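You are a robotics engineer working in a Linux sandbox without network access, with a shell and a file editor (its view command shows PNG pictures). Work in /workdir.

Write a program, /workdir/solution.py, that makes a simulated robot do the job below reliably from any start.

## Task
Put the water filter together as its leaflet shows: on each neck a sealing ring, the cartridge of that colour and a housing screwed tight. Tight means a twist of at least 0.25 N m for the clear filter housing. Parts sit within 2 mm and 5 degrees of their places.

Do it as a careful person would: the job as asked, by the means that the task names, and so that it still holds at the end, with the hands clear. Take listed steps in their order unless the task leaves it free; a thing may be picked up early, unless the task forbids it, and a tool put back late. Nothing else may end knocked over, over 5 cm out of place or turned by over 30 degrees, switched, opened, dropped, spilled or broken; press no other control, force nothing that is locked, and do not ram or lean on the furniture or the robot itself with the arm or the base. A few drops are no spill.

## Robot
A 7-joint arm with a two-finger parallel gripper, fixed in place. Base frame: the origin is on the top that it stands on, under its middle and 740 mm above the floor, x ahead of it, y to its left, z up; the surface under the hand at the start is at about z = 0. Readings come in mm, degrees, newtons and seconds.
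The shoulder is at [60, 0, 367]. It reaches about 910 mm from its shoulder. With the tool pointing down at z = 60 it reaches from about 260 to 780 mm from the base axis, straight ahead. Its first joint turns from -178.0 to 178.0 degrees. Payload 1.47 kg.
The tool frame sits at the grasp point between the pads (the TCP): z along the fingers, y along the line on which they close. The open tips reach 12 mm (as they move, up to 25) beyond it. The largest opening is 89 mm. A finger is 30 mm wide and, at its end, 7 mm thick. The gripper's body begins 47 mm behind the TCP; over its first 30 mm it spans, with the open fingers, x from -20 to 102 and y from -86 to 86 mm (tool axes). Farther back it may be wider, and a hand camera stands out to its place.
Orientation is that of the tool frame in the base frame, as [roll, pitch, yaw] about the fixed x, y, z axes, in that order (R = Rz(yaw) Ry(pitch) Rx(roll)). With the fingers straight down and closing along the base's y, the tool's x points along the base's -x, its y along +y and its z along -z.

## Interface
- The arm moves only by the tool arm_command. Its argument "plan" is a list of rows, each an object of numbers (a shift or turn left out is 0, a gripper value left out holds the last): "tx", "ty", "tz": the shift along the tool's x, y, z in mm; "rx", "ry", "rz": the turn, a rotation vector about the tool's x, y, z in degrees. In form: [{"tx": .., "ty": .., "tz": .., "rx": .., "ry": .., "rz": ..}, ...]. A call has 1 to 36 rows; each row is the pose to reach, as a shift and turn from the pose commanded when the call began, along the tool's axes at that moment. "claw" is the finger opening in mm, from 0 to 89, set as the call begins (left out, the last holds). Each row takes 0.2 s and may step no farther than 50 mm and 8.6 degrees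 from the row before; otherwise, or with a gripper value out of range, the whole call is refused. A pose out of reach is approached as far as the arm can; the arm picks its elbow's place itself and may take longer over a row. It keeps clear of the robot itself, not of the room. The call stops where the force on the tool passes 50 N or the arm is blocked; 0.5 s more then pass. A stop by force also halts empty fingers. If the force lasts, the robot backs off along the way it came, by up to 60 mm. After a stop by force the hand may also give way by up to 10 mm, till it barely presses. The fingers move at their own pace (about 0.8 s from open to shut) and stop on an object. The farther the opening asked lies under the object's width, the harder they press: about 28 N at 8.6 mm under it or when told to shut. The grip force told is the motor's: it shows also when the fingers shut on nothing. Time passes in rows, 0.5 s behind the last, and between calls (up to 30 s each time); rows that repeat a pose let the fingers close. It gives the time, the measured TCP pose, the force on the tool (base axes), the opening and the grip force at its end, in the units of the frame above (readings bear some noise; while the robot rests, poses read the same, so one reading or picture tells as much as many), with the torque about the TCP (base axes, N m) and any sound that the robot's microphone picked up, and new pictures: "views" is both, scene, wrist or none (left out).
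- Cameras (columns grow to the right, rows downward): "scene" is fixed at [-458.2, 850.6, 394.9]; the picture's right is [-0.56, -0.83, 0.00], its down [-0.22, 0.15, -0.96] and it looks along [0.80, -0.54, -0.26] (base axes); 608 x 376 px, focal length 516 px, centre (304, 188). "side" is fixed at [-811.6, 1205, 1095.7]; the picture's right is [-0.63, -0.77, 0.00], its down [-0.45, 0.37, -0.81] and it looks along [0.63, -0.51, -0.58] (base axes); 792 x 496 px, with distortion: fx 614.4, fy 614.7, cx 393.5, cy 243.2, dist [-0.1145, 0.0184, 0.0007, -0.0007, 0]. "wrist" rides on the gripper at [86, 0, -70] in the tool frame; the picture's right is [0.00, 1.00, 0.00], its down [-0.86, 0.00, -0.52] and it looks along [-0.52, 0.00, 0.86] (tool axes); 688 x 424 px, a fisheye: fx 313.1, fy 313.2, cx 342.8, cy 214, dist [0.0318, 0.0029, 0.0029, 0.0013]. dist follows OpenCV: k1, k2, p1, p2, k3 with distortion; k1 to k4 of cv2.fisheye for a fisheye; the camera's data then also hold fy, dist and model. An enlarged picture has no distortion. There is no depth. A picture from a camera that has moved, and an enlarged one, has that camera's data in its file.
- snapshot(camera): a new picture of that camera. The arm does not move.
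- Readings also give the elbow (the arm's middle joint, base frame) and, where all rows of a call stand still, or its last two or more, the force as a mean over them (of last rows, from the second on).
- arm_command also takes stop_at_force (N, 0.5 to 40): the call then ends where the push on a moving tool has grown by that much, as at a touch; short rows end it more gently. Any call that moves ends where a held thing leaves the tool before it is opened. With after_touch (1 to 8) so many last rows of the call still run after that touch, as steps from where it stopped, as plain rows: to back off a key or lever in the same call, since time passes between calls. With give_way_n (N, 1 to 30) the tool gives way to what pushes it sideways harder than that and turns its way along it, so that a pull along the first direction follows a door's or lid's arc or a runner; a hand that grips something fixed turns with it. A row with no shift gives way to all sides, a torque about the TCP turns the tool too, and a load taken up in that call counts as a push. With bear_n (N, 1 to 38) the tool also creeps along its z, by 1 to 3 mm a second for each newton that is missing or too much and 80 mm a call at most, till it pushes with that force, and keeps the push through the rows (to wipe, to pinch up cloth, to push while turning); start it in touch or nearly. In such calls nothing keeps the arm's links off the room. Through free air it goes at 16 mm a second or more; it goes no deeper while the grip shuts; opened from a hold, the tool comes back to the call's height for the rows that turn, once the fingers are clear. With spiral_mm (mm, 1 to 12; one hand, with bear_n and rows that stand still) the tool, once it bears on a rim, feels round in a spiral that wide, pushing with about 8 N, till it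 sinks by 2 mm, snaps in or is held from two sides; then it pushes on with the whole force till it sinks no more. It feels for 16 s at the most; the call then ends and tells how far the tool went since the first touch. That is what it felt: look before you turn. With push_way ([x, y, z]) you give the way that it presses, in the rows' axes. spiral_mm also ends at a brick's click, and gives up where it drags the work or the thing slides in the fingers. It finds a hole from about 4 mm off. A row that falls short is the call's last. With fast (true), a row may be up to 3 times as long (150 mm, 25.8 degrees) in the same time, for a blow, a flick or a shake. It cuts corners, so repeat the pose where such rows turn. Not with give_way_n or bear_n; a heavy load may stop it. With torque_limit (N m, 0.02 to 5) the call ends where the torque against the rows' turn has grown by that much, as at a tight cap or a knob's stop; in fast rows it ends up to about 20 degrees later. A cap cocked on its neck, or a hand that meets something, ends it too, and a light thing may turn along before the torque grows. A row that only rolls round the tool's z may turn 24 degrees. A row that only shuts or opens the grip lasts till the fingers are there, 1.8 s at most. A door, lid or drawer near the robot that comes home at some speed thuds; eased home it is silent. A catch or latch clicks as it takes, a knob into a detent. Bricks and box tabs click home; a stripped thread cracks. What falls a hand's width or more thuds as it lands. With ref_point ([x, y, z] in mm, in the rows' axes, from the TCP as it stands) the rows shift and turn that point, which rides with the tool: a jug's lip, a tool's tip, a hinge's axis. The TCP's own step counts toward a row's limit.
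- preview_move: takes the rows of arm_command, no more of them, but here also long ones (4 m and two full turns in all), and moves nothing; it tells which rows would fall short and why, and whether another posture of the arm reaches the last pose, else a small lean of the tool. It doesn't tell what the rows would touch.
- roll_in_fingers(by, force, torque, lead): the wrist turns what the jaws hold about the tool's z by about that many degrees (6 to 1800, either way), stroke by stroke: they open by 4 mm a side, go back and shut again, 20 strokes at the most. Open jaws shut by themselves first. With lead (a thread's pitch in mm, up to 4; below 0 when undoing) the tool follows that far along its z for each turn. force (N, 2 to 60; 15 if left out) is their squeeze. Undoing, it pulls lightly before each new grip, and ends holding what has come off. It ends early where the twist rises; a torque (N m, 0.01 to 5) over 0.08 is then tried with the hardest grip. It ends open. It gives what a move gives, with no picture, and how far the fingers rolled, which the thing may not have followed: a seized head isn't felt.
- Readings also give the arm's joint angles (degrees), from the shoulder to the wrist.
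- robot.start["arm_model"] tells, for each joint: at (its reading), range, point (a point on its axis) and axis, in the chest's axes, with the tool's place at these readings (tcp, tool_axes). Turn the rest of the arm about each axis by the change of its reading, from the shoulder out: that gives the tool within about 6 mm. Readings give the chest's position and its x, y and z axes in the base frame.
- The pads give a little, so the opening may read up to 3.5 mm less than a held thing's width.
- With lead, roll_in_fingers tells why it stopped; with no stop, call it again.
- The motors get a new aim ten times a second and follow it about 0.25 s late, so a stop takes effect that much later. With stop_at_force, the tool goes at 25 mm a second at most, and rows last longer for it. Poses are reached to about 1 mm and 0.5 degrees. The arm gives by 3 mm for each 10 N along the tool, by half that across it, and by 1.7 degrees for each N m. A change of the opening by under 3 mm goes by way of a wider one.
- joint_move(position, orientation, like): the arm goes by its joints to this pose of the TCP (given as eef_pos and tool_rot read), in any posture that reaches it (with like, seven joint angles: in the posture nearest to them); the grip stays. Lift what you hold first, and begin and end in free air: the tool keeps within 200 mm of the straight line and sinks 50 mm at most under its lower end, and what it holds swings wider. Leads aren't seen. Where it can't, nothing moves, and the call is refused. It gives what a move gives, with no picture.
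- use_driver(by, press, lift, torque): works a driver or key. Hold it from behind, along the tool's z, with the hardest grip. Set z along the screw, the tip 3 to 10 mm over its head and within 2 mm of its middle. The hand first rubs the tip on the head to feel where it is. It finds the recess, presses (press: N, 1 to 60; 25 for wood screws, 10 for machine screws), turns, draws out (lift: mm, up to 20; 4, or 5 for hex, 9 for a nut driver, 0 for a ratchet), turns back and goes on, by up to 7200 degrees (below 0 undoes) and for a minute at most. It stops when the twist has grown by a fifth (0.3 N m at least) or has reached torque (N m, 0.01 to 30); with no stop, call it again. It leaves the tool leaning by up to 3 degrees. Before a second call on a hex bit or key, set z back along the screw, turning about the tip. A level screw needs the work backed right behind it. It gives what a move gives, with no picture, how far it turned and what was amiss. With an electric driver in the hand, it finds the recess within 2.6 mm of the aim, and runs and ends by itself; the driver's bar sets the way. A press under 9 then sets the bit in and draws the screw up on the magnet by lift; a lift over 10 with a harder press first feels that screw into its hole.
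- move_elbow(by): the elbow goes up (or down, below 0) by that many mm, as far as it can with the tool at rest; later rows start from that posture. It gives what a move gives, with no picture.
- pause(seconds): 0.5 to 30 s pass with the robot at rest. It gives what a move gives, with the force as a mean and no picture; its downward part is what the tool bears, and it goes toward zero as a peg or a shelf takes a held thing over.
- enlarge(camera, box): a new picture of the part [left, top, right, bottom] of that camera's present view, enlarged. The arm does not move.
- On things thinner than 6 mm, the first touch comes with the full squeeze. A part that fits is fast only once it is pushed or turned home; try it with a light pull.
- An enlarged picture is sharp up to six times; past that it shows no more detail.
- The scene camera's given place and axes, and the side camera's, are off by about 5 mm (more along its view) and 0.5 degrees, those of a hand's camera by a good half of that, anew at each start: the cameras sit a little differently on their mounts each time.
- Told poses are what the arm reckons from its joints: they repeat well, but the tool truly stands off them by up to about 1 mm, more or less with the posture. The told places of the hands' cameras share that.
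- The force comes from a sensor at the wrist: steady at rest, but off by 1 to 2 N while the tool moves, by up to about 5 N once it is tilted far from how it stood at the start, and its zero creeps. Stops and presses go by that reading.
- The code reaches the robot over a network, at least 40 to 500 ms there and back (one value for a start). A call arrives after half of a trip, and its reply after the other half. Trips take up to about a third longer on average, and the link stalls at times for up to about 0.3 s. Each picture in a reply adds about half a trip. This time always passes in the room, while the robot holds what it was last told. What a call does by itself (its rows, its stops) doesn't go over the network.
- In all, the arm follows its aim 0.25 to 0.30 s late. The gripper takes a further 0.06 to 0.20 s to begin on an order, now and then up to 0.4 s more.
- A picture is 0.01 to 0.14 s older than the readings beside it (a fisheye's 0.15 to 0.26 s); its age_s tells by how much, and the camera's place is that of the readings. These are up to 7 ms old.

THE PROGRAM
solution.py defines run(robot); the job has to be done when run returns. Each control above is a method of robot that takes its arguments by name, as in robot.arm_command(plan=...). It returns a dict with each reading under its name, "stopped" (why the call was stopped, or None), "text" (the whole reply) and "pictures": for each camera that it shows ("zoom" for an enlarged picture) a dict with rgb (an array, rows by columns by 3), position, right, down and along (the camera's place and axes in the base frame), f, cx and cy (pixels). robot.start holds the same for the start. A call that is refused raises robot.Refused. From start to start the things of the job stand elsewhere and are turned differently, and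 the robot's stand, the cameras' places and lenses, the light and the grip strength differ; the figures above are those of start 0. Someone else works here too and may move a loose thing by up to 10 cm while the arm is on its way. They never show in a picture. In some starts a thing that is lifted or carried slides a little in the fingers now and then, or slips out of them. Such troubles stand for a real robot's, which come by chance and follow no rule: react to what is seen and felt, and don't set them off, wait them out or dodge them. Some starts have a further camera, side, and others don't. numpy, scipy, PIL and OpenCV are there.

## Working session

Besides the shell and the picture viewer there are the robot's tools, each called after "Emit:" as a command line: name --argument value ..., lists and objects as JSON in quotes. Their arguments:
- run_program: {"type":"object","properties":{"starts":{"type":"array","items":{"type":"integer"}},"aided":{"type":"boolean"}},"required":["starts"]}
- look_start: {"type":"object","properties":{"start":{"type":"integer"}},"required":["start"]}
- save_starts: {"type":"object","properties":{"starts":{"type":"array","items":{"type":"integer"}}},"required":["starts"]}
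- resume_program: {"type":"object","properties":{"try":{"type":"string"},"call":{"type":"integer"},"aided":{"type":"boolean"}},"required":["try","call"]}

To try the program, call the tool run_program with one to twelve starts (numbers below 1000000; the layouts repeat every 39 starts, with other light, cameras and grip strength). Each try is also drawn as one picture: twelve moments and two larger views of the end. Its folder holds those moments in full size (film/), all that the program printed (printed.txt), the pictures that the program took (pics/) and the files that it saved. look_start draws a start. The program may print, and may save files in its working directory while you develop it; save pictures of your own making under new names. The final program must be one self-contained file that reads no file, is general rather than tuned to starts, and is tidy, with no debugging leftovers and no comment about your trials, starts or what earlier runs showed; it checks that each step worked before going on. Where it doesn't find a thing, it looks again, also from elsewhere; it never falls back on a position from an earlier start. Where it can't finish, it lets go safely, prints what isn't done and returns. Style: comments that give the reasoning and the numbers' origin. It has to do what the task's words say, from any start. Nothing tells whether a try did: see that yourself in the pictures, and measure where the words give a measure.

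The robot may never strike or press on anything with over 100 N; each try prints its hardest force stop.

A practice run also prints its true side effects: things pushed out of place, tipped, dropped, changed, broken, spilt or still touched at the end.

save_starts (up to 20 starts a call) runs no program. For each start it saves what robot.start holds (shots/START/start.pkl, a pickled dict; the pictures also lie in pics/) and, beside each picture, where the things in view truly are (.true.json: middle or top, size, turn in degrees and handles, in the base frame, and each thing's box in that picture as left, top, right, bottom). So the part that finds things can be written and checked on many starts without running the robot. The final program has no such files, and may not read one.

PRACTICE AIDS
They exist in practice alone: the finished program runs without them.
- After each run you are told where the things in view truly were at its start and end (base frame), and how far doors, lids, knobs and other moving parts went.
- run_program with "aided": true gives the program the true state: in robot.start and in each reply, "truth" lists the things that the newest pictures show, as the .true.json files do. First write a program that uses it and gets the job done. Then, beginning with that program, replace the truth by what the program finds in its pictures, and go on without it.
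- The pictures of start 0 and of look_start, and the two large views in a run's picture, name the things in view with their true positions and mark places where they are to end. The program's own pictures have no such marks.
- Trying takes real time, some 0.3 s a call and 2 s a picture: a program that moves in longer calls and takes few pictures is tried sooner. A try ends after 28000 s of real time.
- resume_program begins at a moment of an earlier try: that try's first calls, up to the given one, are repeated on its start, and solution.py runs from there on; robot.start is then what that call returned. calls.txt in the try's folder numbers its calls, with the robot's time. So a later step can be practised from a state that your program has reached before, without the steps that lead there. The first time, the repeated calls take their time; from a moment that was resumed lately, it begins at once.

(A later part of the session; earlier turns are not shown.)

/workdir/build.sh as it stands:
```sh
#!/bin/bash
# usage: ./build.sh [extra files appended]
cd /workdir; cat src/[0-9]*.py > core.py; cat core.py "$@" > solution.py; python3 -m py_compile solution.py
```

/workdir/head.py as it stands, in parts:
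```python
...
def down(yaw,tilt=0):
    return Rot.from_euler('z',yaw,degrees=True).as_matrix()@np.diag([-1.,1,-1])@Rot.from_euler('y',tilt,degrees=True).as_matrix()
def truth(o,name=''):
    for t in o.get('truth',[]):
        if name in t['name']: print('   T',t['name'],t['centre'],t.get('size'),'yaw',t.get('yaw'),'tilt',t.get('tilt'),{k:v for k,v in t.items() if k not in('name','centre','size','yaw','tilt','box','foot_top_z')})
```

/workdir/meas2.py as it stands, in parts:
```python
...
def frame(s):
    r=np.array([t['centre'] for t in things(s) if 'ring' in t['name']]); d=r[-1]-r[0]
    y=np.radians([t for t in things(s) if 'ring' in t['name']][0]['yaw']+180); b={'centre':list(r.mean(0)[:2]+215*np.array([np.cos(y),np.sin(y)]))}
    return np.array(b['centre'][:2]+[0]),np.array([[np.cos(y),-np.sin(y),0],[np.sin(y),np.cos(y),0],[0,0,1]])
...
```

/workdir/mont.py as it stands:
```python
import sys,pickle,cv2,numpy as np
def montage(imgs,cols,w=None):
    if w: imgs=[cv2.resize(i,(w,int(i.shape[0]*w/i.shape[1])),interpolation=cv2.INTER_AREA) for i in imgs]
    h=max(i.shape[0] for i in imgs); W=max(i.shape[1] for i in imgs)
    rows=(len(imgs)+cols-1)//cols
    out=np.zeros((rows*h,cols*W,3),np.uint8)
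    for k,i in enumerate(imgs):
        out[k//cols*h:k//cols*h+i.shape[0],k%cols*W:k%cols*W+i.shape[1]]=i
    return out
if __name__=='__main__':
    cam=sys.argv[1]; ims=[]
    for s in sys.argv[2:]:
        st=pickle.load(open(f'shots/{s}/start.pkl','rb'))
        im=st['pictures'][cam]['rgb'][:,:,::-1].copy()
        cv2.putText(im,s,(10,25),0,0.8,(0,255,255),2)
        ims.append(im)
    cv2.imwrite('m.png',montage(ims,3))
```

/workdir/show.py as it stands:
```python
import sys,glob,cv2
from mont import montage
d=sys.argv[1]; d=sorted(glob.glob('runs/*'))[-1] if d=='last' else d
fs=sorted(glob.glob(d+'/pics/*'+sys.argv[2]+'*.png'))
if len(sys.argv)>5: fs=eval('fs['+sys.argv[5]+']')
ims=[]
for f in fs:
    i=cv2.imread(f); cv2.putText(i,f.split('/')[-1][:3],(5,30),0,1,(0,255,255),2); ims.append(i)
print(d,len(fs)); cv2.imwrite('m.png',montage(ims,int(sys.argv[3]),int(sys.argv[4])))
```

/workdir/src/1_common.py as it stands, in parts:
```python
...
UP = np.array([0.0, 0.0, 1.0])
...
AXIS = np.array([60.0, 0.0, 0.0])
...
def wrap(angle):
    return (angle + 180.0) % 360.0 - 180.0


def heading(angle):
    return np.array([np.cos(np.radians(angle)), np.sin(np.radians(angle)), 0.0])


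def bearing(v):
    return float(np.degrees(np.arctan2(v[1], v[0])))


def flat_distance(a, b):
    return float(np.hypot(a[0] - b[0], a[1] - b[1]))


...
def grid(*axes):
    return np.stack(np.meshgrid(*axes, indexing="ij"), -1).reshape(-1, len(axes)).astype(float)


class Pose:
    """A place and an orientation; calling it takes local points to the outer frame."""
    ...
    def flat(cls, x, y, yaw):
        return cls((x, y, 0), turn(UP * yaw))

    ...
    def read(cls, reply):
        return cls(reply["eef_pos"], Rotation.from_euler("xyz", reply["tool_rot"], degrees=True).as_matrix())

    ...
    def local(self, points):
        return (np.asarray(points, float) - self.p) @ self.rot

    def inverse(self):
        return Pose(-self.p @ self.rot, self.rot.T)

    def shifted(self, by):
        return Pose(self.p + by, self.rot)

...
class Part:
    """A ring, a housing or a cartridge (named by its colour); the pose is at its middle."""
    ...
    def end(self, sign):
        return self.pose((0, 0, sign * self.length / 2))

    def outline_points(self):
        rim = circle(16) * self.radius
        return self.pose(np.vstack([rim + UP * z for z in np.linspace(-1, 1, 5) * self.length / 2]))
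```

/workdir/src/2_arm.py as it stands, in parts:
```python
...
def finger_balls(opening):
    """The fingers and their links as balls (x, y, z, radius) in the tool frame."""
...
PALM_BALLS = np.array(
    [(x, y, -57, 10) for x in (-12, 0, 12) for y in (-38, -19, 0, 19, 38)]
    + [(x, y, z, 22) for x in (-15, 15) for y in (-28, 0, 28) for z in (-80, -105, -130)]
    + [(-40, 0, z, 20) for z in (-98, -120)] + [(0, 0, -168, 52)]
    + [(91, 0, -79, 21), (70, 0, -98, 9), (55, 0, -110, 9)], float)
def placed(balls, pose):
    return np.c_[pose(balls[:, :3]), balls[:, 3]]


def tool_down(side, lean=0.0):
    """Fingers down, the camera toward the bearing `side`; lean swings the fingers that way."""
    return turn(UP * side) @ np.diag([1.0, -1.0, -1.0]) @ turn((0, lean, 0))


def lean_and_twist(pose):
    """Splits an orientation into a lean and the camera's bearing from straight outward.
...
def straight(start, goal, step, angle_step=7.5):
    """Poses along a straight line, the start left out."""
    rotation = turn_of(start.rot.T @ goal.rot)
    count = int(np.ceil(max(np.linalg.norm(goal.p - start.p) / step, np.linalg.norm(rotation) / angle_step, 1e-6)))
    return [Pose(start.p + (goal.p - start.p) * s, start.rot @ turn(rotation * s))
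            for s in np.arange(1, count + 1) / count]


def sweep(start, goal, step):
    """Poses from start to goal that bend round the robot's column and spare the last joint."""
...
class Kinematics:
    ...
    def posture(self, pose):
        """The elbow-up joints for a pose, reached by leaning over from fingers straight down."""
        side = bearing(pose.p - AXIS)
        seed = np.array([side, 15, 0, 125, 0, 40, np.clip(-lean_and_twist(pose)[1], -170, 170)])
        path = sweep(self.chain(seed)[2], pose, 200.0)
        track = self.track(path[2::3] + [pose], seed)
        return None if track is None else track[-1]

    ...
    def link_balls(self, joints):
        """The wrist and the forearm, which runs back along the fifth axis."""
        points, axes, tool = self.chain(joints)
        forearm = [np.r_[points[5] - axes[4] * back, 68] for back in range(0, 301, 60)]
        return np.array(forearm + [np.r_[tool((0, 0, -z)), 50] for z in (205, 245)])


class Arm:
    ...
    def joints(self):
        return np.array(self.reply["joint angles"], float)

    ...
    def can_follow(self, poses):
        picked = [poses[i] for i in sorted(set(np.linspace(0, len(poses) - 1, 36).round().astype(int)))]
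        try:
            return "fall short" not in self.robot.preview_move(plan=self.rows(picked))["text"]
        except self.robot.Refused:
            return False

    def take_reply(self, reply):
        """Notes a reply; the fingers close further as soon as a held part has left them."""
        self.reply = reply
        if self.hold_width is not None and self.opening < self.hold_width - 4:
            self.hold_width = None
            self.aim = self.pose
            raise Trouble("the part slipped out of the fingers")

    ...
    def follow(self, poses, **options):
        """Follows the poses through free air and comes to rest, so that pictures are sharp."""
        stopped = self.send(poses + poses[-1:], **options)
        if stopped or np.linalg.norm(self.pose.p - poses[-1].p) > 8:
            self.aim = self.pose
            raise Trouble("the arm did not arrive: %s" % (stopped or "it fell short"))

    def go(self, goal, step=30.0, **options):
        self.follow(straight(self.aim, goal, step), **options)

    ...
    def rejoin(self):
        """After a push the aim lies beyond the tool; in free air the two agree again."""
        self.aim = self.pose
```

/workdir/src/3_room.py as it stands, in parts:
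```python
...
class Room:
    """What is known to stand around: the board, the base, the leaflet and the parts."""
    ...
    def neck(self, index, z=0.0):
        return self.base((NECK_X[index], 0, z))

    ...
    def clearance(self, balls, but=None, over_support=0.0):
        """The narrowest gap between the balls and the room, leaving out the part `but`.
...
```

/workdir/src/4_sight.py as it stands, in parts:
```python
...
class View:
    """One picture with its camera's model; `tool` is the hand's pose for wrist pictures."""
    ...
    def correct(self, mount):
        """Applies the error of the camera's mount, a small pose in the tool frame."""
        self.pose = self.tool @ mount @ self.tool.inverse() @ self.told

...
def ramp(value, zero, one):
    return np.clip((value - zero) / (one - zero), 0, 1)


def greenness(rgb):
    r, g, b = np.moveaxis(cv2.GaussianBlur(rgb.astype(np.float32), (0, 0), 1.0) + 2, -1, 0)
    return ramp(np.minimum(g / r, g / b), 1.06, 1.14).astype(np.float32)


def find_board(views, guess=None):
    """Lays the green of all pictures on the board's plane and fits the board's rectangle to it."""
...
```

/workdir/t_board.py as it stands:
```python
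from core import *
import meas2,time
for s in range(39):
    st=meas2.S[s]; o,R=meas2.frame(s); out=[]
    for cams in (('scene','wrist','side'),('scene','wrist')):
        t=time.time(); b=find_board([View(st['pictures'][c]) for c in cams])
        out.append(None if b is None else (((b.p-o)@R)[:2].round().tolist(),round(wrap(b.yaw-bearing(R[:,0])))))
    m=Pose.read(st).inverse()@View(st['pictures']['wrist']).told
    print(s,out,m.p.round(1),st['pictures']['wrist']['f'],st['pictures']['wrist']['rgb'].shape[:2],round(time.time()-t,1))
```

```bash
cd /workdir && python3 - <<'E'
import re
s=open('src/4_sight.py').read()
s=s.replace('''    r, g, b = np.moveaxis(cv2.GaussianBlur(rgb.astype(np.float32), (0, 0), 1.0) + 2, -1, 0)
    return ramp(np.minimum(g / r, g / b), 1.06, 1.14).astype(np.float32)
''','''    r, g, b = np.moveaxis(cv2.GaussianBlur(rgb.astype(np.float32), (0, 0), 1.0) + 2, -1, 0)
    # In the dark the grain alone gives any hue.
    return (ramp(np.minimum(g / r, g / b), 1.06, 1.14) * ramp(g, 40, 60)).astype(np.float32)
''')
open('src/4_sight.py','w').write(s)
E
cat > src/6_pilot.py <<'E'


# ---------------------------------------------------------------- getting about

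CAMERA = np.array([86.0, 0.0, -70.0])
# Things are looked at 22 degrees off the tool's z: near the picture's middle, above the fingers.
SIGHT = np.array([-np.sin(np.radians(22)), 0.0, np.cos(np.radians(22))])
# The TCP stays under this height, so that the wrist passes under the shelf.
CEILING = 400.0


def raised(pose, height):
    """The pose lifted to a height, and drawn inward if the arm (700 mm to the wrist) needs that."""
    pose = pose.shifted(UP * max(0.0, height - pose.p[2]))
    wrist = pose((0, 0, -247)) - AXIS
    excess = np.hypot(*wrist[:2]) - np.sqrt(700.0 ** 2 - (wrist[2] - 367) ** 2)
    return pose.shifted(-heading(bearing(wrist)) * excess) if excess > 0 and height == pose.p[2] else pose


class Pilot(Arm):
    """The arm with its knowledge of the room: plans clear ways and takes pictures."""

    def __init__(self, robot):
        super().__init__(robot)
        self.room = Room()
        self.mount = Pose()
        self.held = None
        self.camera = Pose.read(robot.start).inverse() @ View(robot.start["pictures"]["wrist"]).told
        self.lens = robot.start["pictures"]["wrist"]

    def balls(self, opening, held=None):
        """The hand as balls in the tool frame, with a part whose pose is given in that frame."""
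        found = [finger_balls(opening), PALM_BALLS]
        if held is not None:
            points = held.outline_points()
            found.append(np.c_[points, np.zeros(len(points))])
        return np.vstack(found)

    def reaches(self, path, joints):
        """The joints at the path's end if the arm can follow it with its links clear, else None."""
        track = self.kinematics.track(path[1::2] + path[-1:], joints)
        if track is None or any(self.room.clearance(self.kinematics.link_balls(j)[:-1]) < 0 for j in track[::2] + track[-1:]):
            return None
        return track[-1]

    def route(self, goal, step):
        """The lowest clear way to the goal: up, across and down. None if there is none."""
        balls = self.balls(self.opening, self.held)

        def gap(pose):
            return self.room.clearance(placed(balls, pose))

        start = self.aim
        margins = [min(15.0, gap(pose) - 1) for pose in (start, goal)]
        for height in np.arange(min(start.p[2], goal.p[2]), CEILING + 1, 20.0):
            first, last = raised(start, height), raised(goal, height)
            legs = straight(start, first, 20.0), sweep(first, last, 20.0), straight(last, goal, 20.0)
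            if any(gap(pose) < margin for leg, margin in zip(legs, (margins[0], 15.0, margins[1]))
                   for pose in leg if margin < 15 or min(np.linalg.norm(pose.p - end.p) for end in (start, goal)) > 1):
                continue
            path = straight(start, first, step) + sweep(first, last, step) + straight(last, goal, step)
            if self.reaches(path, self.joints) is not None and self.can_follow(path):
                return path
        return None

    def travel(self, goal):
        """Goes to the goal by a clear way; False if there is none."""
        path = self.route(goal, 45.0 if self.held is None else 25.0)
        if path is not None:
            self.follow(path)
        return path is not None

    def unfold(self):
        """Rises over the leaflet and brings the elbow up, the posture that all ways are planned for."""
        self.go(self.aim.shifted(UP * max(0.0, 320 - self.aim.p[2])))
        if abs(self.joints[2]) < 45:
            return
        side = bearing(self.aim.p - AXIS)
        goal = Pose(AXIS + heading(side) * 380 + UP * (CEILING - 20), tool_down(side))
        self.follow(sweep(self.aim, goal, 45.0))
        orientation = Rotation.from_matrix(goal.rot).as_euler("xyz", degrees=True)
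        try:
            self.take_reply(self.robot.joint_move(position=goal.p.tolist(), orientation=orientation.tolist(),
                                                  like=self.kinematics.posture(goal).tolist()))
        except self.robot.Refused:
            self.take_reply(self.robot.move_elbow(by=300))
        self.rejoin()

    def viewpoints(self, target, distance, side, leans):
        """Tool poses that show the target, those with the camera nearest to the bearing `side` first."""
        outward = bearing(target - AXIS)
        choices = [(abs(wrap(outward + twist - side)) + 25 * rank, outward + twist, lean)
                   for twist in range(-150, 151, 15) for rank, lean in enumerate(leans)]
        for _, camera_side, lean in sorted(choices):
            rot = tool_down(camera_side, lean)
            pose = Pose(target - rot @ (CAMERA + SIGHT * distance), rot)
            if (pose.p[2] < CEILING and abs(lean_and_twist(pose)[1]) < 160 and flat_distance(pose.p, AXIS) > 230
                    and self.room.clearance(placed(self.balls(self.opening, self.held), pose)) > 15):
                yield pose

    def face(self, target, distance, side, leans=(0, 15, -15)):
        """Brings the camera to a distance from the target; False if it can't get there."""
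        reachable = (pose for pose in self.viewpoints(target, distance, side, leans)
                     if self.kinematics.posture(pose) is not None)
        return any(self.travel(pose) for pose in itertools.islice(reachable, 6))

    def wrist_view(self, picture):
        view = View(picture, self.pose, self.opening)
        view.correct(self.mount)
        return view

    def snapshot(self):
        return self.wrist_view(self.robot.snapshot(camera="wrist")["pictures"]["wrist"])

    def close_up(self, points, margin=12.0):
        """An enlarged picture of the points with a margin in mm round them."""
        whole = View(self.lens)
        whole.pose = self.pose @ self.mount @ self.camera
        pixels = whole.pixels(points)
        spare = margin * whole.focal[0] / np.linalg.norm(points - whole.pose.p, axis=1).min()
        low = np.clip(pixels.min(0) - spare, 0, whole.size - 40)
        high = np.clip(pixels.max(0) + spare, low + 40, whole.size)
        box = [int(value) for value in np.r_[low, high]]
        return self.wrist_view(self.robot.enlarge(camera="wrist", box=box)["pictures"]["zoom"])
E
cat > x_collect.py <<'E'


import pickle, time
def run(robot):
    pilot = Pilot(robot); room = pilot.room
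    room.board = find_board([View(p) for p in robot.start["pictures"].values()])
    print('board', room.board.p, room.board.yaw, pilot.joints)
    out = {'start': robot.start, 'survey': [], 'base': [], 'parts': [], 'truth': {}}
    pilot.unfold(); print('unfolded', pilot.joints, pilot.pose.p)
    spots = [(-380, -130), (-380, 130), (-130, 100), (-130, -100), (120, -30), (150, 130), (370, 100), (370, -100)]
    if room.board.local(pilot.pose.p)[0] > 0: spots.reverse()
    for x, y in spots:
        target = room.board((x, y, 0)); t = time.time()
        ok = pilot.face(target, 410, bearing(target - AXIS), (20, 5, -10))
        print((x, y), ok, pilot.pose.p, pilot.joints, round(time.time() - t, 1))
        if ok:
            r = robot.snapshot(camera='wrist'); out['survey'].append(pilot.wrist_view(r['pictures']['wrist']).__dict__)
            for th in r['truth']: out['truth'][(th['name'], tuple(th['centre']))] = th
    th = list(out['truth'].values())
    for t in th:
        c = np.array(t['centre'], float)
        if 'base' in t['name']:
            room.base = Pose.flat(*Pose.flat(c[0], c[1], t['yaw'])((-30, 6, 0))[:2], t['yaw'])
        elif 'leaflet' in t['name']:
            room.leaflet = Pose.flat(*(c - room.board.rot[:, 1] * 97)[:2], room.board.yaw)
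        elif 'ring' in t['name'] or 'cartr' in t['name'] or 'hous' in t['name']:
            kind = 'ring' if 'sealing' in t['name'] else 'housing' if 'hous' in t['name'] else t['name'].split()[0]
            room.loose.append(Part(kind, Pose(c)))
            room.loose[-1].truth = t
    room.surveyed = True
    outward = bearing(room.base.p - AXIS)
    necks = np.array([room.base((x + dx, y, 50)) for x in (-85, 85) for dx in (-25, 25) for y in (-48, 25)])
    for tw in (-110, 0, 110):
        ok = pilot.face(room.neck(1, 50), 215, outward + tw)
        print('base', tw, ok, pilot.pose.p, pilot.joints)
        if ok: out['base'].append(pilot.close_up(necks).__dict__)
    parts = [p for p in room.loose if p.kind != 'ring'] + [p for p in room.loose if p.kind == 'ring'][:1]
    for part in sorted(parts, key=lambda p: bearing(p.pose.p - AXIS)):
        views = []
        box = part.pose.p + grid(*[(-1, 1)] * 3) * (45 if part.truth['tilt'] > 20 else np.array([part.radius, part.radius, part.length / 2]))
        for tw in (-50, 50):
            ok = pilot.face(part.pose.p, 210, bearing(part.pose.p - AXIS) + tw)
            print(part.kind, tw, ok, pilot.pose.p, pilot.joints)
            if ok: views.append(pilot.close_up(box).__dict__)
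        out['parts'].append((part.kind, part.truth, views))
    def plain(o):
        if isinstance(o, Pose): return ('pose', o.p, o.rot)
        if isinstance(o, dict): return {k: plain(v) for k, v in o.items()}
        if isinstance(o, (list, tuple)): return type(o)(plain(v) for v in o)
        return o
    pickle.dump(plain(out), open('data.pkl', 'wb'))
E
./build.sh x_collect.py && python3 t_board.py 2>&1 | cut -c1-70
```

```text
0 [([-3.0, -2.0], 0), ([-3.0, -4.0], 0)] [ 86.   1. -70.] 313.1 (424, 
1 [([-13.0, -6.0], 0), ([-6.0, -4.0], 0)] [ 86.  -1. -70.] 313.1 (424,
2 [([-6.0, -4.0], 0), ([-5.0, -3.0], 0)] [ 87.  -1. -70.] 313.1 (424, 
3 [([-1.0, -1.0], -1), ([-4.0, -3.0], 0)] [ 86.   1. -70.] 313.1 (424,
4 [([-7.0, 1.0], 0), ([-4.0, 1.0], 0)] [ 86.   1. -70.] 313.1 (424, 68
5 [([1.0, -4.0], 0), ([3.0, -4.0], -1)] [ 86.   0. -70.] 313.1 (424, 6
6 [([-7.0, -0.0], 0), ([8.0, 2.0], 1)] [ 85.  -0. -70.] 313.1 (424, 68
7 [([1.0, -1.0], 0), ([2.0, 0.0], 0)] [ 85.   0. -70.] 313.1 (424, 688
8 [([3.0, 3.0], 0), ([-7.0, 6.0], 1)] [ 87.   0. -70.] 313.1 (424, 688
9 [([-13.0, -9.0], -1), ([-22.0, -20.0], -1)] [ 87.  -0. -70.] 313.1 (
10 [([-7.0, -5.0], 0), ([-6.0, -4.0], 1)] [ 87.   1. -70.] 313.1 (424,
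11 [([2.0, 4.0], 0), ([-3.0, 6.0], 0)] [ 86.  -1. -70.] 313.1 (424, 68
12 [([-5.0, 0.0], 0), ([-3.0, 5.0], 0)] [ 86.   1. -70.] 313.1 (424, 6
13 [([5.0, 1.0], 0), ([4.0, 1.0], 0)] [ 86.  -1. -70.] 313.1 (424, 688
14 [([5.0, 5.0], 0), ([4.0, 8.0], 0)] [ 85.   1. -70.] 313.1 (424, 688
15 [([1.0, -3.0], 0), ([2.0, -12.0], 0)] [ 86.  -1. -70.] 313.1 (424, 
16 [([0.0, 11.0], 1), ([-1.0, 5.0], 1)] [ 87.  -0. -70.] 313.1 (424, 6
17 [([2.0, -5.0], 0), ([8.0, -6.0], 0)] [ 87.  -0. -70.] 313.1 (424, 6
18 [([-1.0, -6.0], -1), ([1.0, -10.0], 0)] [ 87.  -1. -70.] 313.1 (424
19 [([-6.0, 4.0], 0), ([-12.0, 4.0], 0)] [ 86.  -1. -70.] 313.1 (424, 
20 [([-3.0, -2.0], 0), ([-3.0, -5.0], 0)] [ 86.   0. -70.] 313.1 (424,
21 [([-4.0, -1.0], 0), ([-18.0, -3.0], 0)] [ 86.   0. -70.] 313.1 (424
22 [([2.0, 7.0], 0), ([8.0, 7.0], 1)] [ 86.  -0. -70.] 313.1 (424, 688
23 [([3.0, -1.0], 0), ([-8.0, 1.0], 1)] [ 85.   1. -70.] 313.1 (424, 6
24 [([2.0, -4.0], 0), ([3.0, -5.0], 0)] [ 87.   0. -70.] 313.1 (424, 6
25 [([1.0, 1.0], 0), ([3.0, 2.0], 0)] [ 87.  -0. -70.] 313.1 (424, 688
26 [([-11.0, 10.0], 1), ([3.0, 14.0], 2)] [ 86.   0. -70.] 313.1 (424,
27 [([-11.0, 0.0], 0), ([-19.0, 6.0], 0)] [ 85.   1. -70.] 313.1 (424,
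28 [([-4.0, 3.0], 0), ([2.0, 0.0], 0)] [ 86.  -1. -70.] 313.1 (424, 68
29 [([2.0, -2.0], 0), ([2.0, 4.0], 0)] [ 87.   0. -70.] 313.1 (424, 68
30 [([-1.0, -0.0], 0), ([2.0, 3.0], 1)] [ 85.   0. -70.] 313.1 (424, 6
31 [([-3.0, -2.0], 0), ([-4.0, -2.0], 0)] [ 86.   1. -70.] 313.1 (424,
32 [([2.0, -3.0], 0), ([4.0, 10.0], 2)] [ 86.  -1. -70.] 313.1 (424, 6
33 [([-2.0, -2.0], 0), ([0.0, -1.0], 0)] [ 86.  -0. -70.] 313.1 (424, 
34 [([-7.0, -0.0], 0), ([-3.0, 5.0], 1)] [ 87.  -0. -70.] 313.1 (424, 
35 [([-4.0, 0.0], 0), ([-8.0, 6.0], 0)] [ 87.  -1. -70.] 313.1 (424, 6
36 [([-10.0, 2.0], 0), ([-4.0, -1.0], 0)] [ 86.  -1. -70.] 313.1 (424,
37 [([-11.0, -2.0], 0), ([-13.0, -2.0], 0)] [ 86.  -0. -70.] 313.1 (42
38 [([-6.0, 4.0], 0), ([-13.0, 0.0], 1)] [ 87.   1. -70.] 313.1 (424, 
```

Emit:
run_program --starts '[29,5]' --aided true

```text
start 29: the program crashed; ended at 4 s after 2 calls; force stops 0; side effects: none; picture: runs/013_start29/film.png
truly, at the start (base frame, mm): red sealing ring middle [280.0, -184.0, 22.0], turned 0.0 degrees; white filter cartridge middle [-195.0, -416.0, 52.0], turned 133.0 degrees; red sealing ring middle [280.0, -279.0, 22.0], turned 0.0 degrees; black filter cartridge middle [82.0, -304.0, 52.0], turned 20.0 degrees; red sealing ring middle [280.0, -374.0, 22.0], turned 0.0 degrees; orange filter cartridge middle [-355.0, -336.0, 16.0], turned -91.0 degrees; clear filter housing middle [364.0, -85.0, 51.0], turned -134.0 degrees; clear filter housing middle [178.0, -380.0, 63.0], turned -147.0 degrees; clear filter housing middle [372.0, -426.0, 63.0], turned -177.0 degrees; red napkin middle [580.0, -262.0, 15.0], its own corners [[618.0, -311.0, 1.0], [566.0, -365.0, 1.0], [481.0, -214.0, 6.0], [682.0, -180.0, 1.0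]], 35% lying open
truly, at the end (base frame, mm): red sealing ring middle [280.0, -184.0, 22.0], turned 0.0 degrees; white filter cartridge middle [-195.0, -416.0, 52.0], turned 133.0 degrees; red sealing ring middle [280.0, -279.0, 22.0], turned 0.0 degrees; black filter cartridge middle [82.0, -304.0, 52.0], turned 20.0 degrees; red sealing ring middle [280.0, -374.0, 22.0], turned 0.0 degrees; orange filter cartridge middle [-355.0, -336.0, 16.0], turned -91.0 degrees; clear filter housing middle [364.0, -85.0, 51.0], turned -134.0 degrees; clear filter housing middle [178.0, -380.0, 63.0], turned -147.0 degrees; clear filter housing middle [372.0, -426.0, 63.0], turned -177.0 degrees; red napkin middle [580.0, -262.0, 15.0], its own corners [[618.0, -311.0, 1.0], [566.0, -365.0, 1.0], [481.0, -214.0, 6.0], [682.0, -180.0, 1.0]], 35% lying open
board [  62.92616766 -276.74367522    0.        ] 179.91547775560852 [ -99.8   58.   115.4  135.   -50.5   83.2 -139.7]
Traceback (most recent call last):
  File "solution.py", line 707, in run
    pilot.unfold(); print('unfolded', pilot.joints, pilot.pose.p)
    ~~~~~~~~~~~~^^
  File "solution.py", line 654, in unfold
    self.follow(sweep(self.aim, goal, 45.0))
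    ~~~~~~~~~~~^^^^^^^^^^^^^^^^^^^^^^^^^^^^^
  File "solution.py", line 363, in follow
    raise Trouble("the arm did not arrive: %s" % (stopped or "it fell short"))
<run_path>.Trouble: the arm did not arrive: it fell short

start 5: the program ran to its end; ended at 97 s after 70 calls; force stops 0; side effects: none; picture: runs/013_start5/film.png
truly, at the start (base frame, mm): red sealing ring middle [530.0, -184.0, 22.0], turned 0.0 degrees; white filter cartridge middle [72.0, -486.0, 16.0], turned 0.0 degrees; red sealing ring middle [530.0, -279.0, 22.0], turned 0.0 degrees; black filter cartridge middle [278.0, -331.0, 52.0], turned -85.0 degrees; red sealing ring middle [530.0, -374.0, 22.0], turned 0.0 degrees; orange filter cartridge middle [346.0, -356.0, 52.0], turned 126.0 degrees; clear filter housing middle [610.0, -197.0, 63.0], turned -37.0 degrees; clear filter housing middle [644.0, -279.0, 63.0], turned 159.0 degrees; clear filter housing middle [752.0, -460.0, 25.0], turned -123.0 degrees; filter base middle [300.0, -213.0, 79.0], turned -180.0 degrees; green parts board middle [315.0, -279.0, 10.0], turned -180.0 degrees
truly, at the end (base frame, mm): red sealing ring middle [530.0, -184.0, 22.0], turned 0.0 degrees; white filter cartridge middle [72.0, -486.0, 16.0], turned 0.0 degrees; red sealing ring middle [530.0, -279.0, 22.0], turned 0.0 degrees; black filter cartridge middle [278.0, -331.0, 52.0], turned -85.0 degrees; red sealing ring middle [530.0, -374.0, 22.0], turned 0.0 degrees; orange filter cartridge middle [346.0, -356.0, 52.0], turned 126.0 degrees; clear filter housing middle [610.0, -197.0, 63.0], turned -37.0 degrees; clear filter housing middle [644.0, -279.0, 63.0], turned 159.0 degrees; clear filter housing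 middle [752.0, -460.0, 25.0], turned -123.0 degrees; red napkin middle [830.0, -262.0, 15.0], its own corners [[868.0, -311.0, 1.0], [816.0, -365.0, 1.0], [731.0, -214.0, 6.0], [932.0, -180.0, 1.0]], 35% lying open; filter base middle [300.0, -213.0, 79.0], turned -180.0 degrees; green parts board middle [315.0, -279.0, 10.0], turned -180.0 degrees; filter leaflet middle [374.0, -556.0, 133.0], turned -176.0 degrees
board [ 313.9565949  -275.22647979    0.        ] 179.53789373751147 [-52.2 -15.   27.5 125.3   7.5  68.3 151.8]
unfolded [-52.2 -15.1  27.5 125.3   7.5  68.3 151.8] [ 437.5 -151.2  360. ]
(-380, -130) True [ 653.9 -138.3  314.4] [-43.3  16.9  32.8 107.5 -14.6  39.   10. ] 5.7
(-380, 130) True [ 657.2 -385.   314.4] [-48.5  36.2  21.9  77.7 -17.1  48.9   9. ] 2.7
(-130, 100) True [ 412.5 -346.4  314.6] [-63.4  -7.1  18.7 133.5   3.8  33.2  -2.7] 2.9
(-130, -100) True [ 405.7 -158.6  314.9] [-46.6 -32.6  22.1 153.6  19.5  38.2 -14.5] 3.1
(120, -30) True [ 213.6 -279.7  315.3] [-71.8 -34.1   9.6 150.3   6.5  58.6  -5.5] 3.7
(150, 130) True [ 152.3 -363.   314.9] [-79.7 -31.9   4.1 154.9   3.3  37.2  -2.6] 2.3
(370, 100) True [ -44.1 -331.4  314.2] [-102.4  -38.9   -5.1  159.4   -5.3   39.5    3.7] 2.6
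(370, -100) True [ -77.1 -206.   315. ] [-113.6  -53.    -8.5  160.5   -7.8   67.1    7.2] 2.7
base -110 True [ 334.6 -215.3  179.4] [-96.3 -13.7  60.3 151.9  20.2  36.8  90.9]
base 0 True [ 325.5 -215.   178.9] [-77.8 -11.   40.4 153.9  12.2  35.2  -8.9]
base 110 True [ 327.8 -224.1  179.5] [ -65.8   -8.1   26.7  152.7    6.5   34.7 -110.7]
white -50 True [  77.2 -480.8  140.2] [-88.2  19.6   0.3 125.9  -0.4  34.6  45.9]
white 50 True [  66.6 -481.1  140.3] [-106.7   20.5   17.5  125.8  -10.7   35.   -38.1]
black -50 True [ 279.7 -324.1  177.2] [-81.4   0.5  25.5 144.5  -0.3  34.9  45.9]
black 50 True [ 271.4 -329.8  176.7] [-79.1   0.7  21.7 144.3   0.   35.1 -45.7]
orange -50 True [ 347.  -348.7  176.5] [-66.3  10.8  15.7 131.7  -4.3  38.1  48.5]
orange 50 True [ 338.9 -355.4  176.8] [-78.1  11.5  26.3 131.7  -8.3  38.3 -39.6]
housing -50 False [ 338.9 -355.4  176.8] [-78.1  11.5  26.3 131.7  -8.3  38.3 -39.6]
housing 50 False [ 338.9 -355.4  176.8] [-78.1  11.5  26.3 131.7  -8.3  38.3 -39.6]
housing -50 True [ 641.1 -271.5  187.5] [-37.9  43.2  18.   80.  -14.1  59.   53.3]
housing 50 True [ 637.1 -281.6  187.3] [-49.4  47.   33.6  79.4 -27.3  61.7 -30.8]
ring -50 True [ 527.1 -177.1  146.4] [-41.7  23.   21.4 121.3 -13.5  37.9  55.1]
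ring 50 True [ 523.3 -186.6  146.9] [-59.7  27.3  38.9 120.7 -26.7  40.5 -26.9]
housing -50 True [ 606.5 -190.   188.2] [-38.   31.7  21.9  99.8 -14.3  51.5  54.8]
housing 50 True [ 603.8 -199.4  187.7] [-51.6  35.8  37.5  99.4 -26.4  53.7 -28.7]
```

```bash
cd /workdir && cat runs/013_start29/calls.txt | cut -c1-600; python3 show.py runs/013_start5 wrist 2 688
```

```text
1 1.2 s arm_command
2 3.7 s arm_command
runs/013_start5 9
```

View /workdir/m.png

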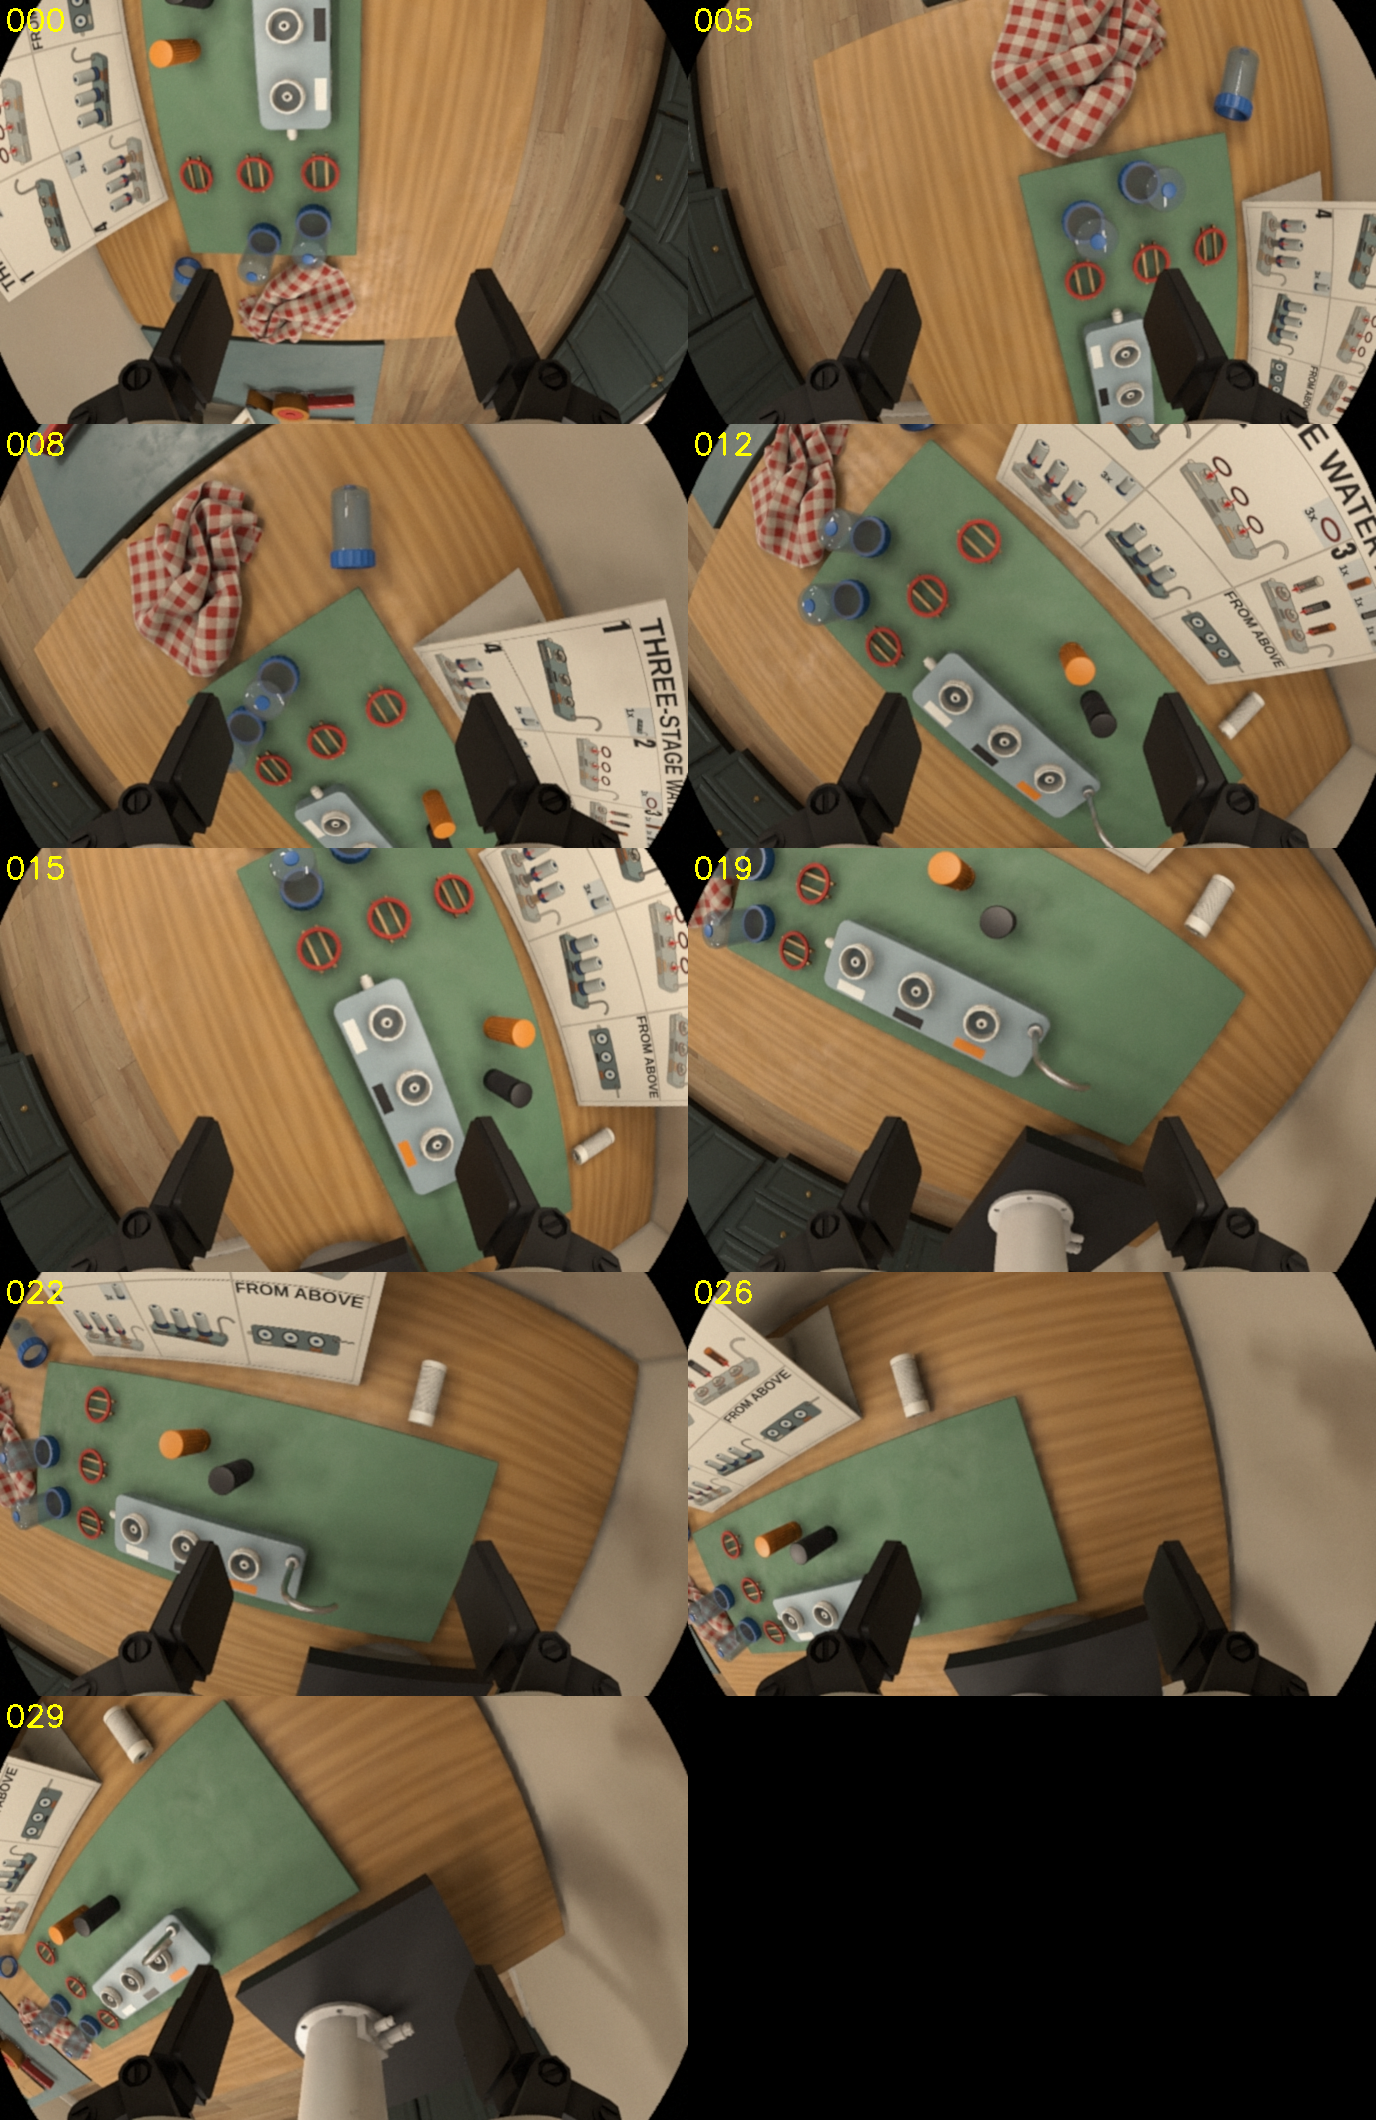

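```bash
cd /workdir && python3 show.py runs/013_start5 zoom 4 400
```

```text
runs/013_start5 15
```

View /workdir/m.png

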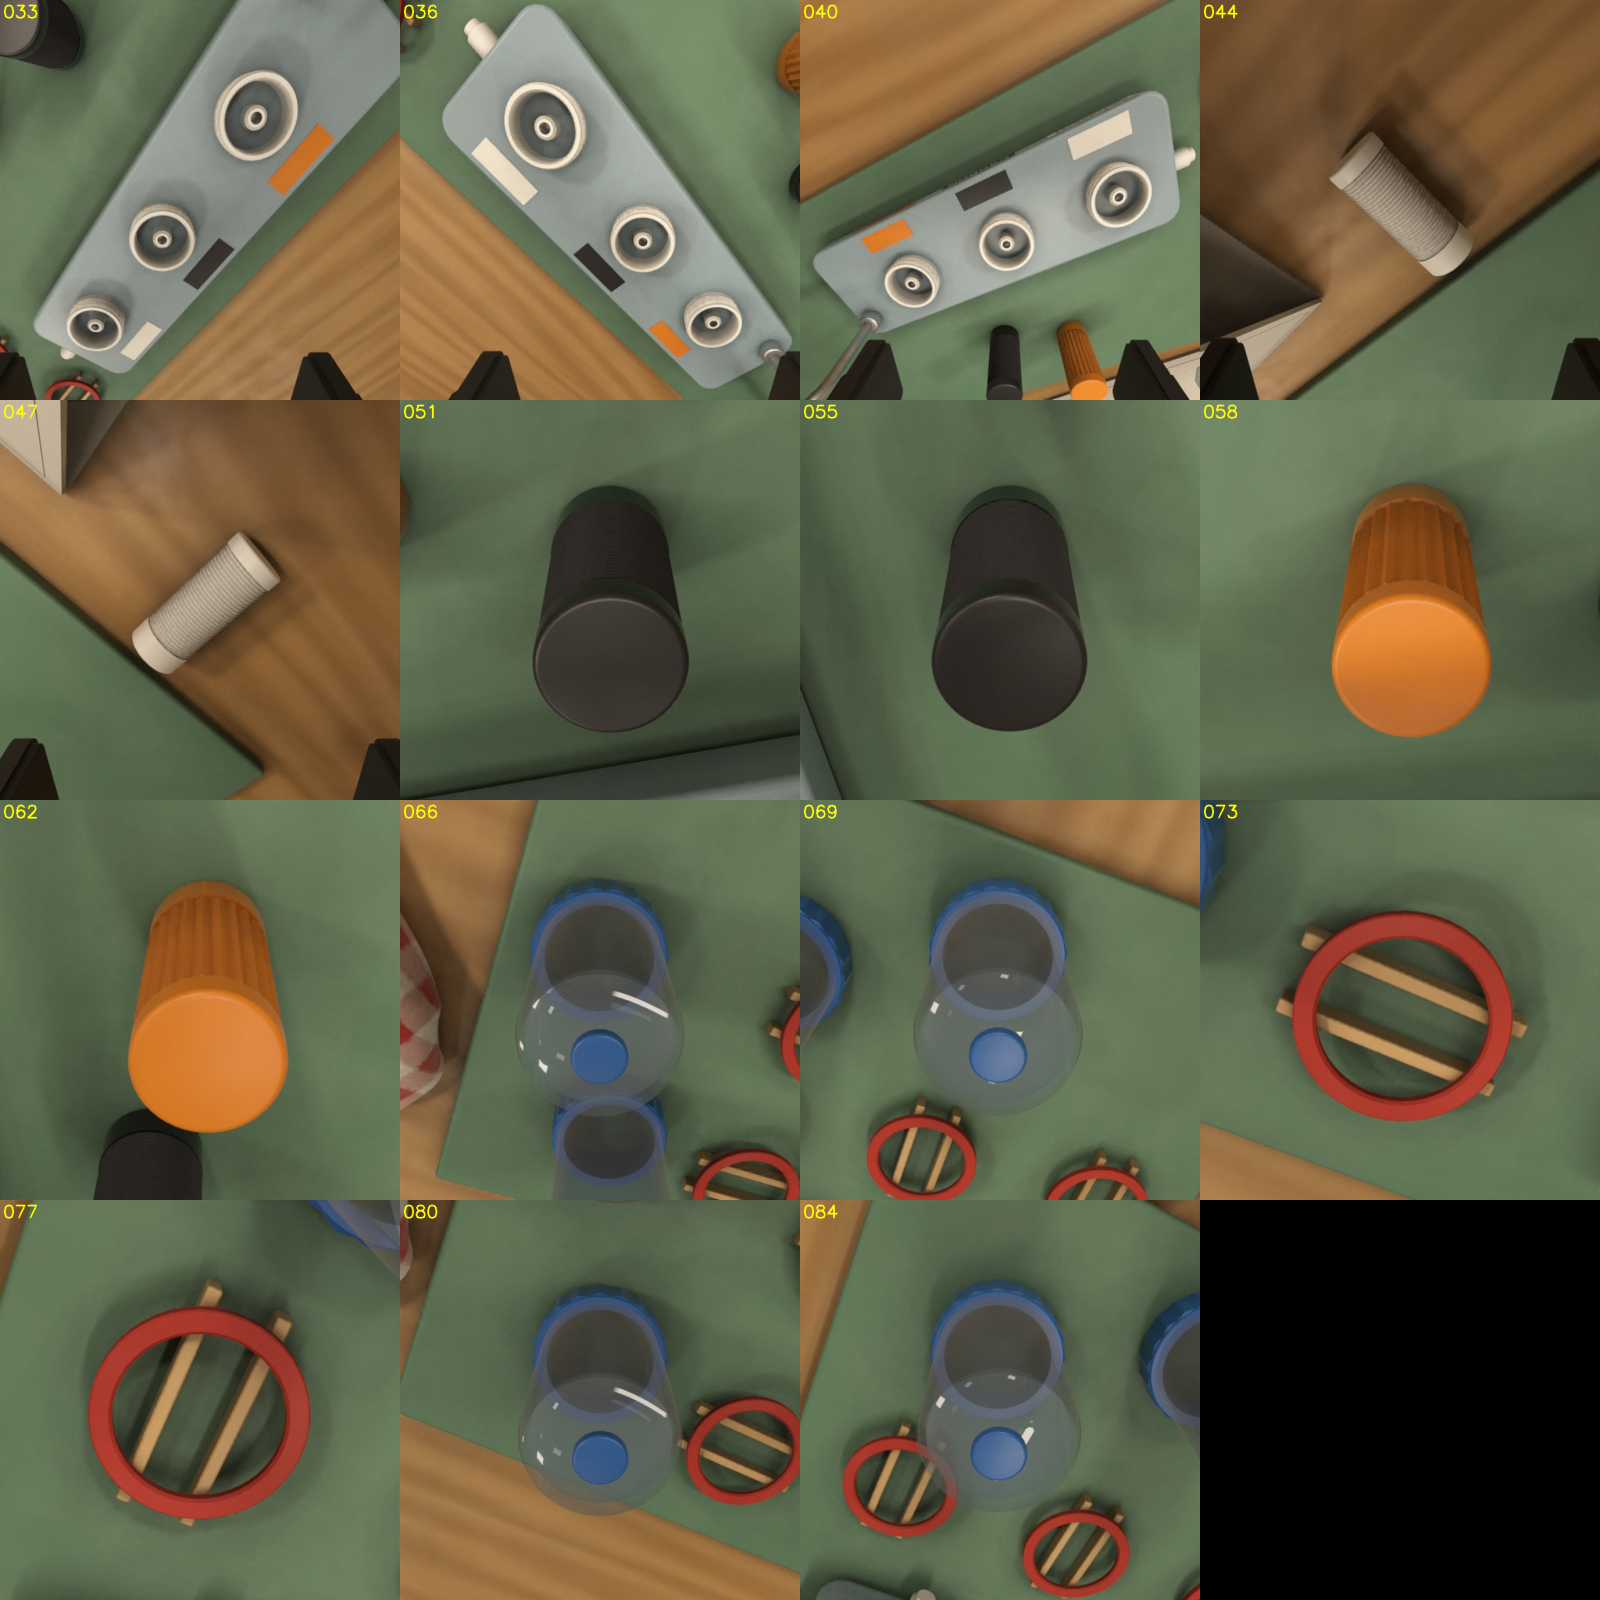

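```bash
cd /workdir && python3 - <<'E'
s=open('src/6_pilot.py').read()
s=s.replace('''        self.go(self.aim.shifted(UP * max(0.0, 320 - self.aim.p[2])))
        if abs(self.joints[2]) < 45:
            return
        side = bearing(self.aim.p - AXIS)
        goal = Pose(AXIS + heading(side) * 380 + UP * (CEILING - 20), tool_down(side))
        self.follow(sweep(self.aim, goal, 45.0))
''','''        swung_out = abs(self.joints[2]) > 45
        self.go(self.aim.shifted(UP * max(0.0, (CEILING - 20 if swung_out else 320) - self.aim.p[2])))
        if not swung_out:
            return
        goal = Pose(self.aim.p, tool_down(bearing(self.aim.p - AXIS)))
''')
s=s.replace("leans=(0, 15, -15)","leans=(0, 15, -15, 30, -30, 45)")
open('src/6_pilot.py','w').write(s)
s=open('x_collect.py').read()
s=s.replace('''        for tw in (-50, 50):
            ok = pilot.face(part.pose.p, 210, bearing(part.pose.p - AXIS) + tw)
''','''        lying = part.truth['tilt'] > 20 and part.kind != 'housing'
        for tw in (-50, 50):
            if lying: ok = pilot.face(part.pose.p, 210, part.truth['yaw'] + tw * 1.8, (-20, -5, 10))
            else: ok = pilot.face(part.pose.p, 210, bearing(part.pose.p - AXIS) + tw)
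''')
open('x_collect.py','w').write(s)
E
./build.sh x_collect.py
```

```text
(no output)
```

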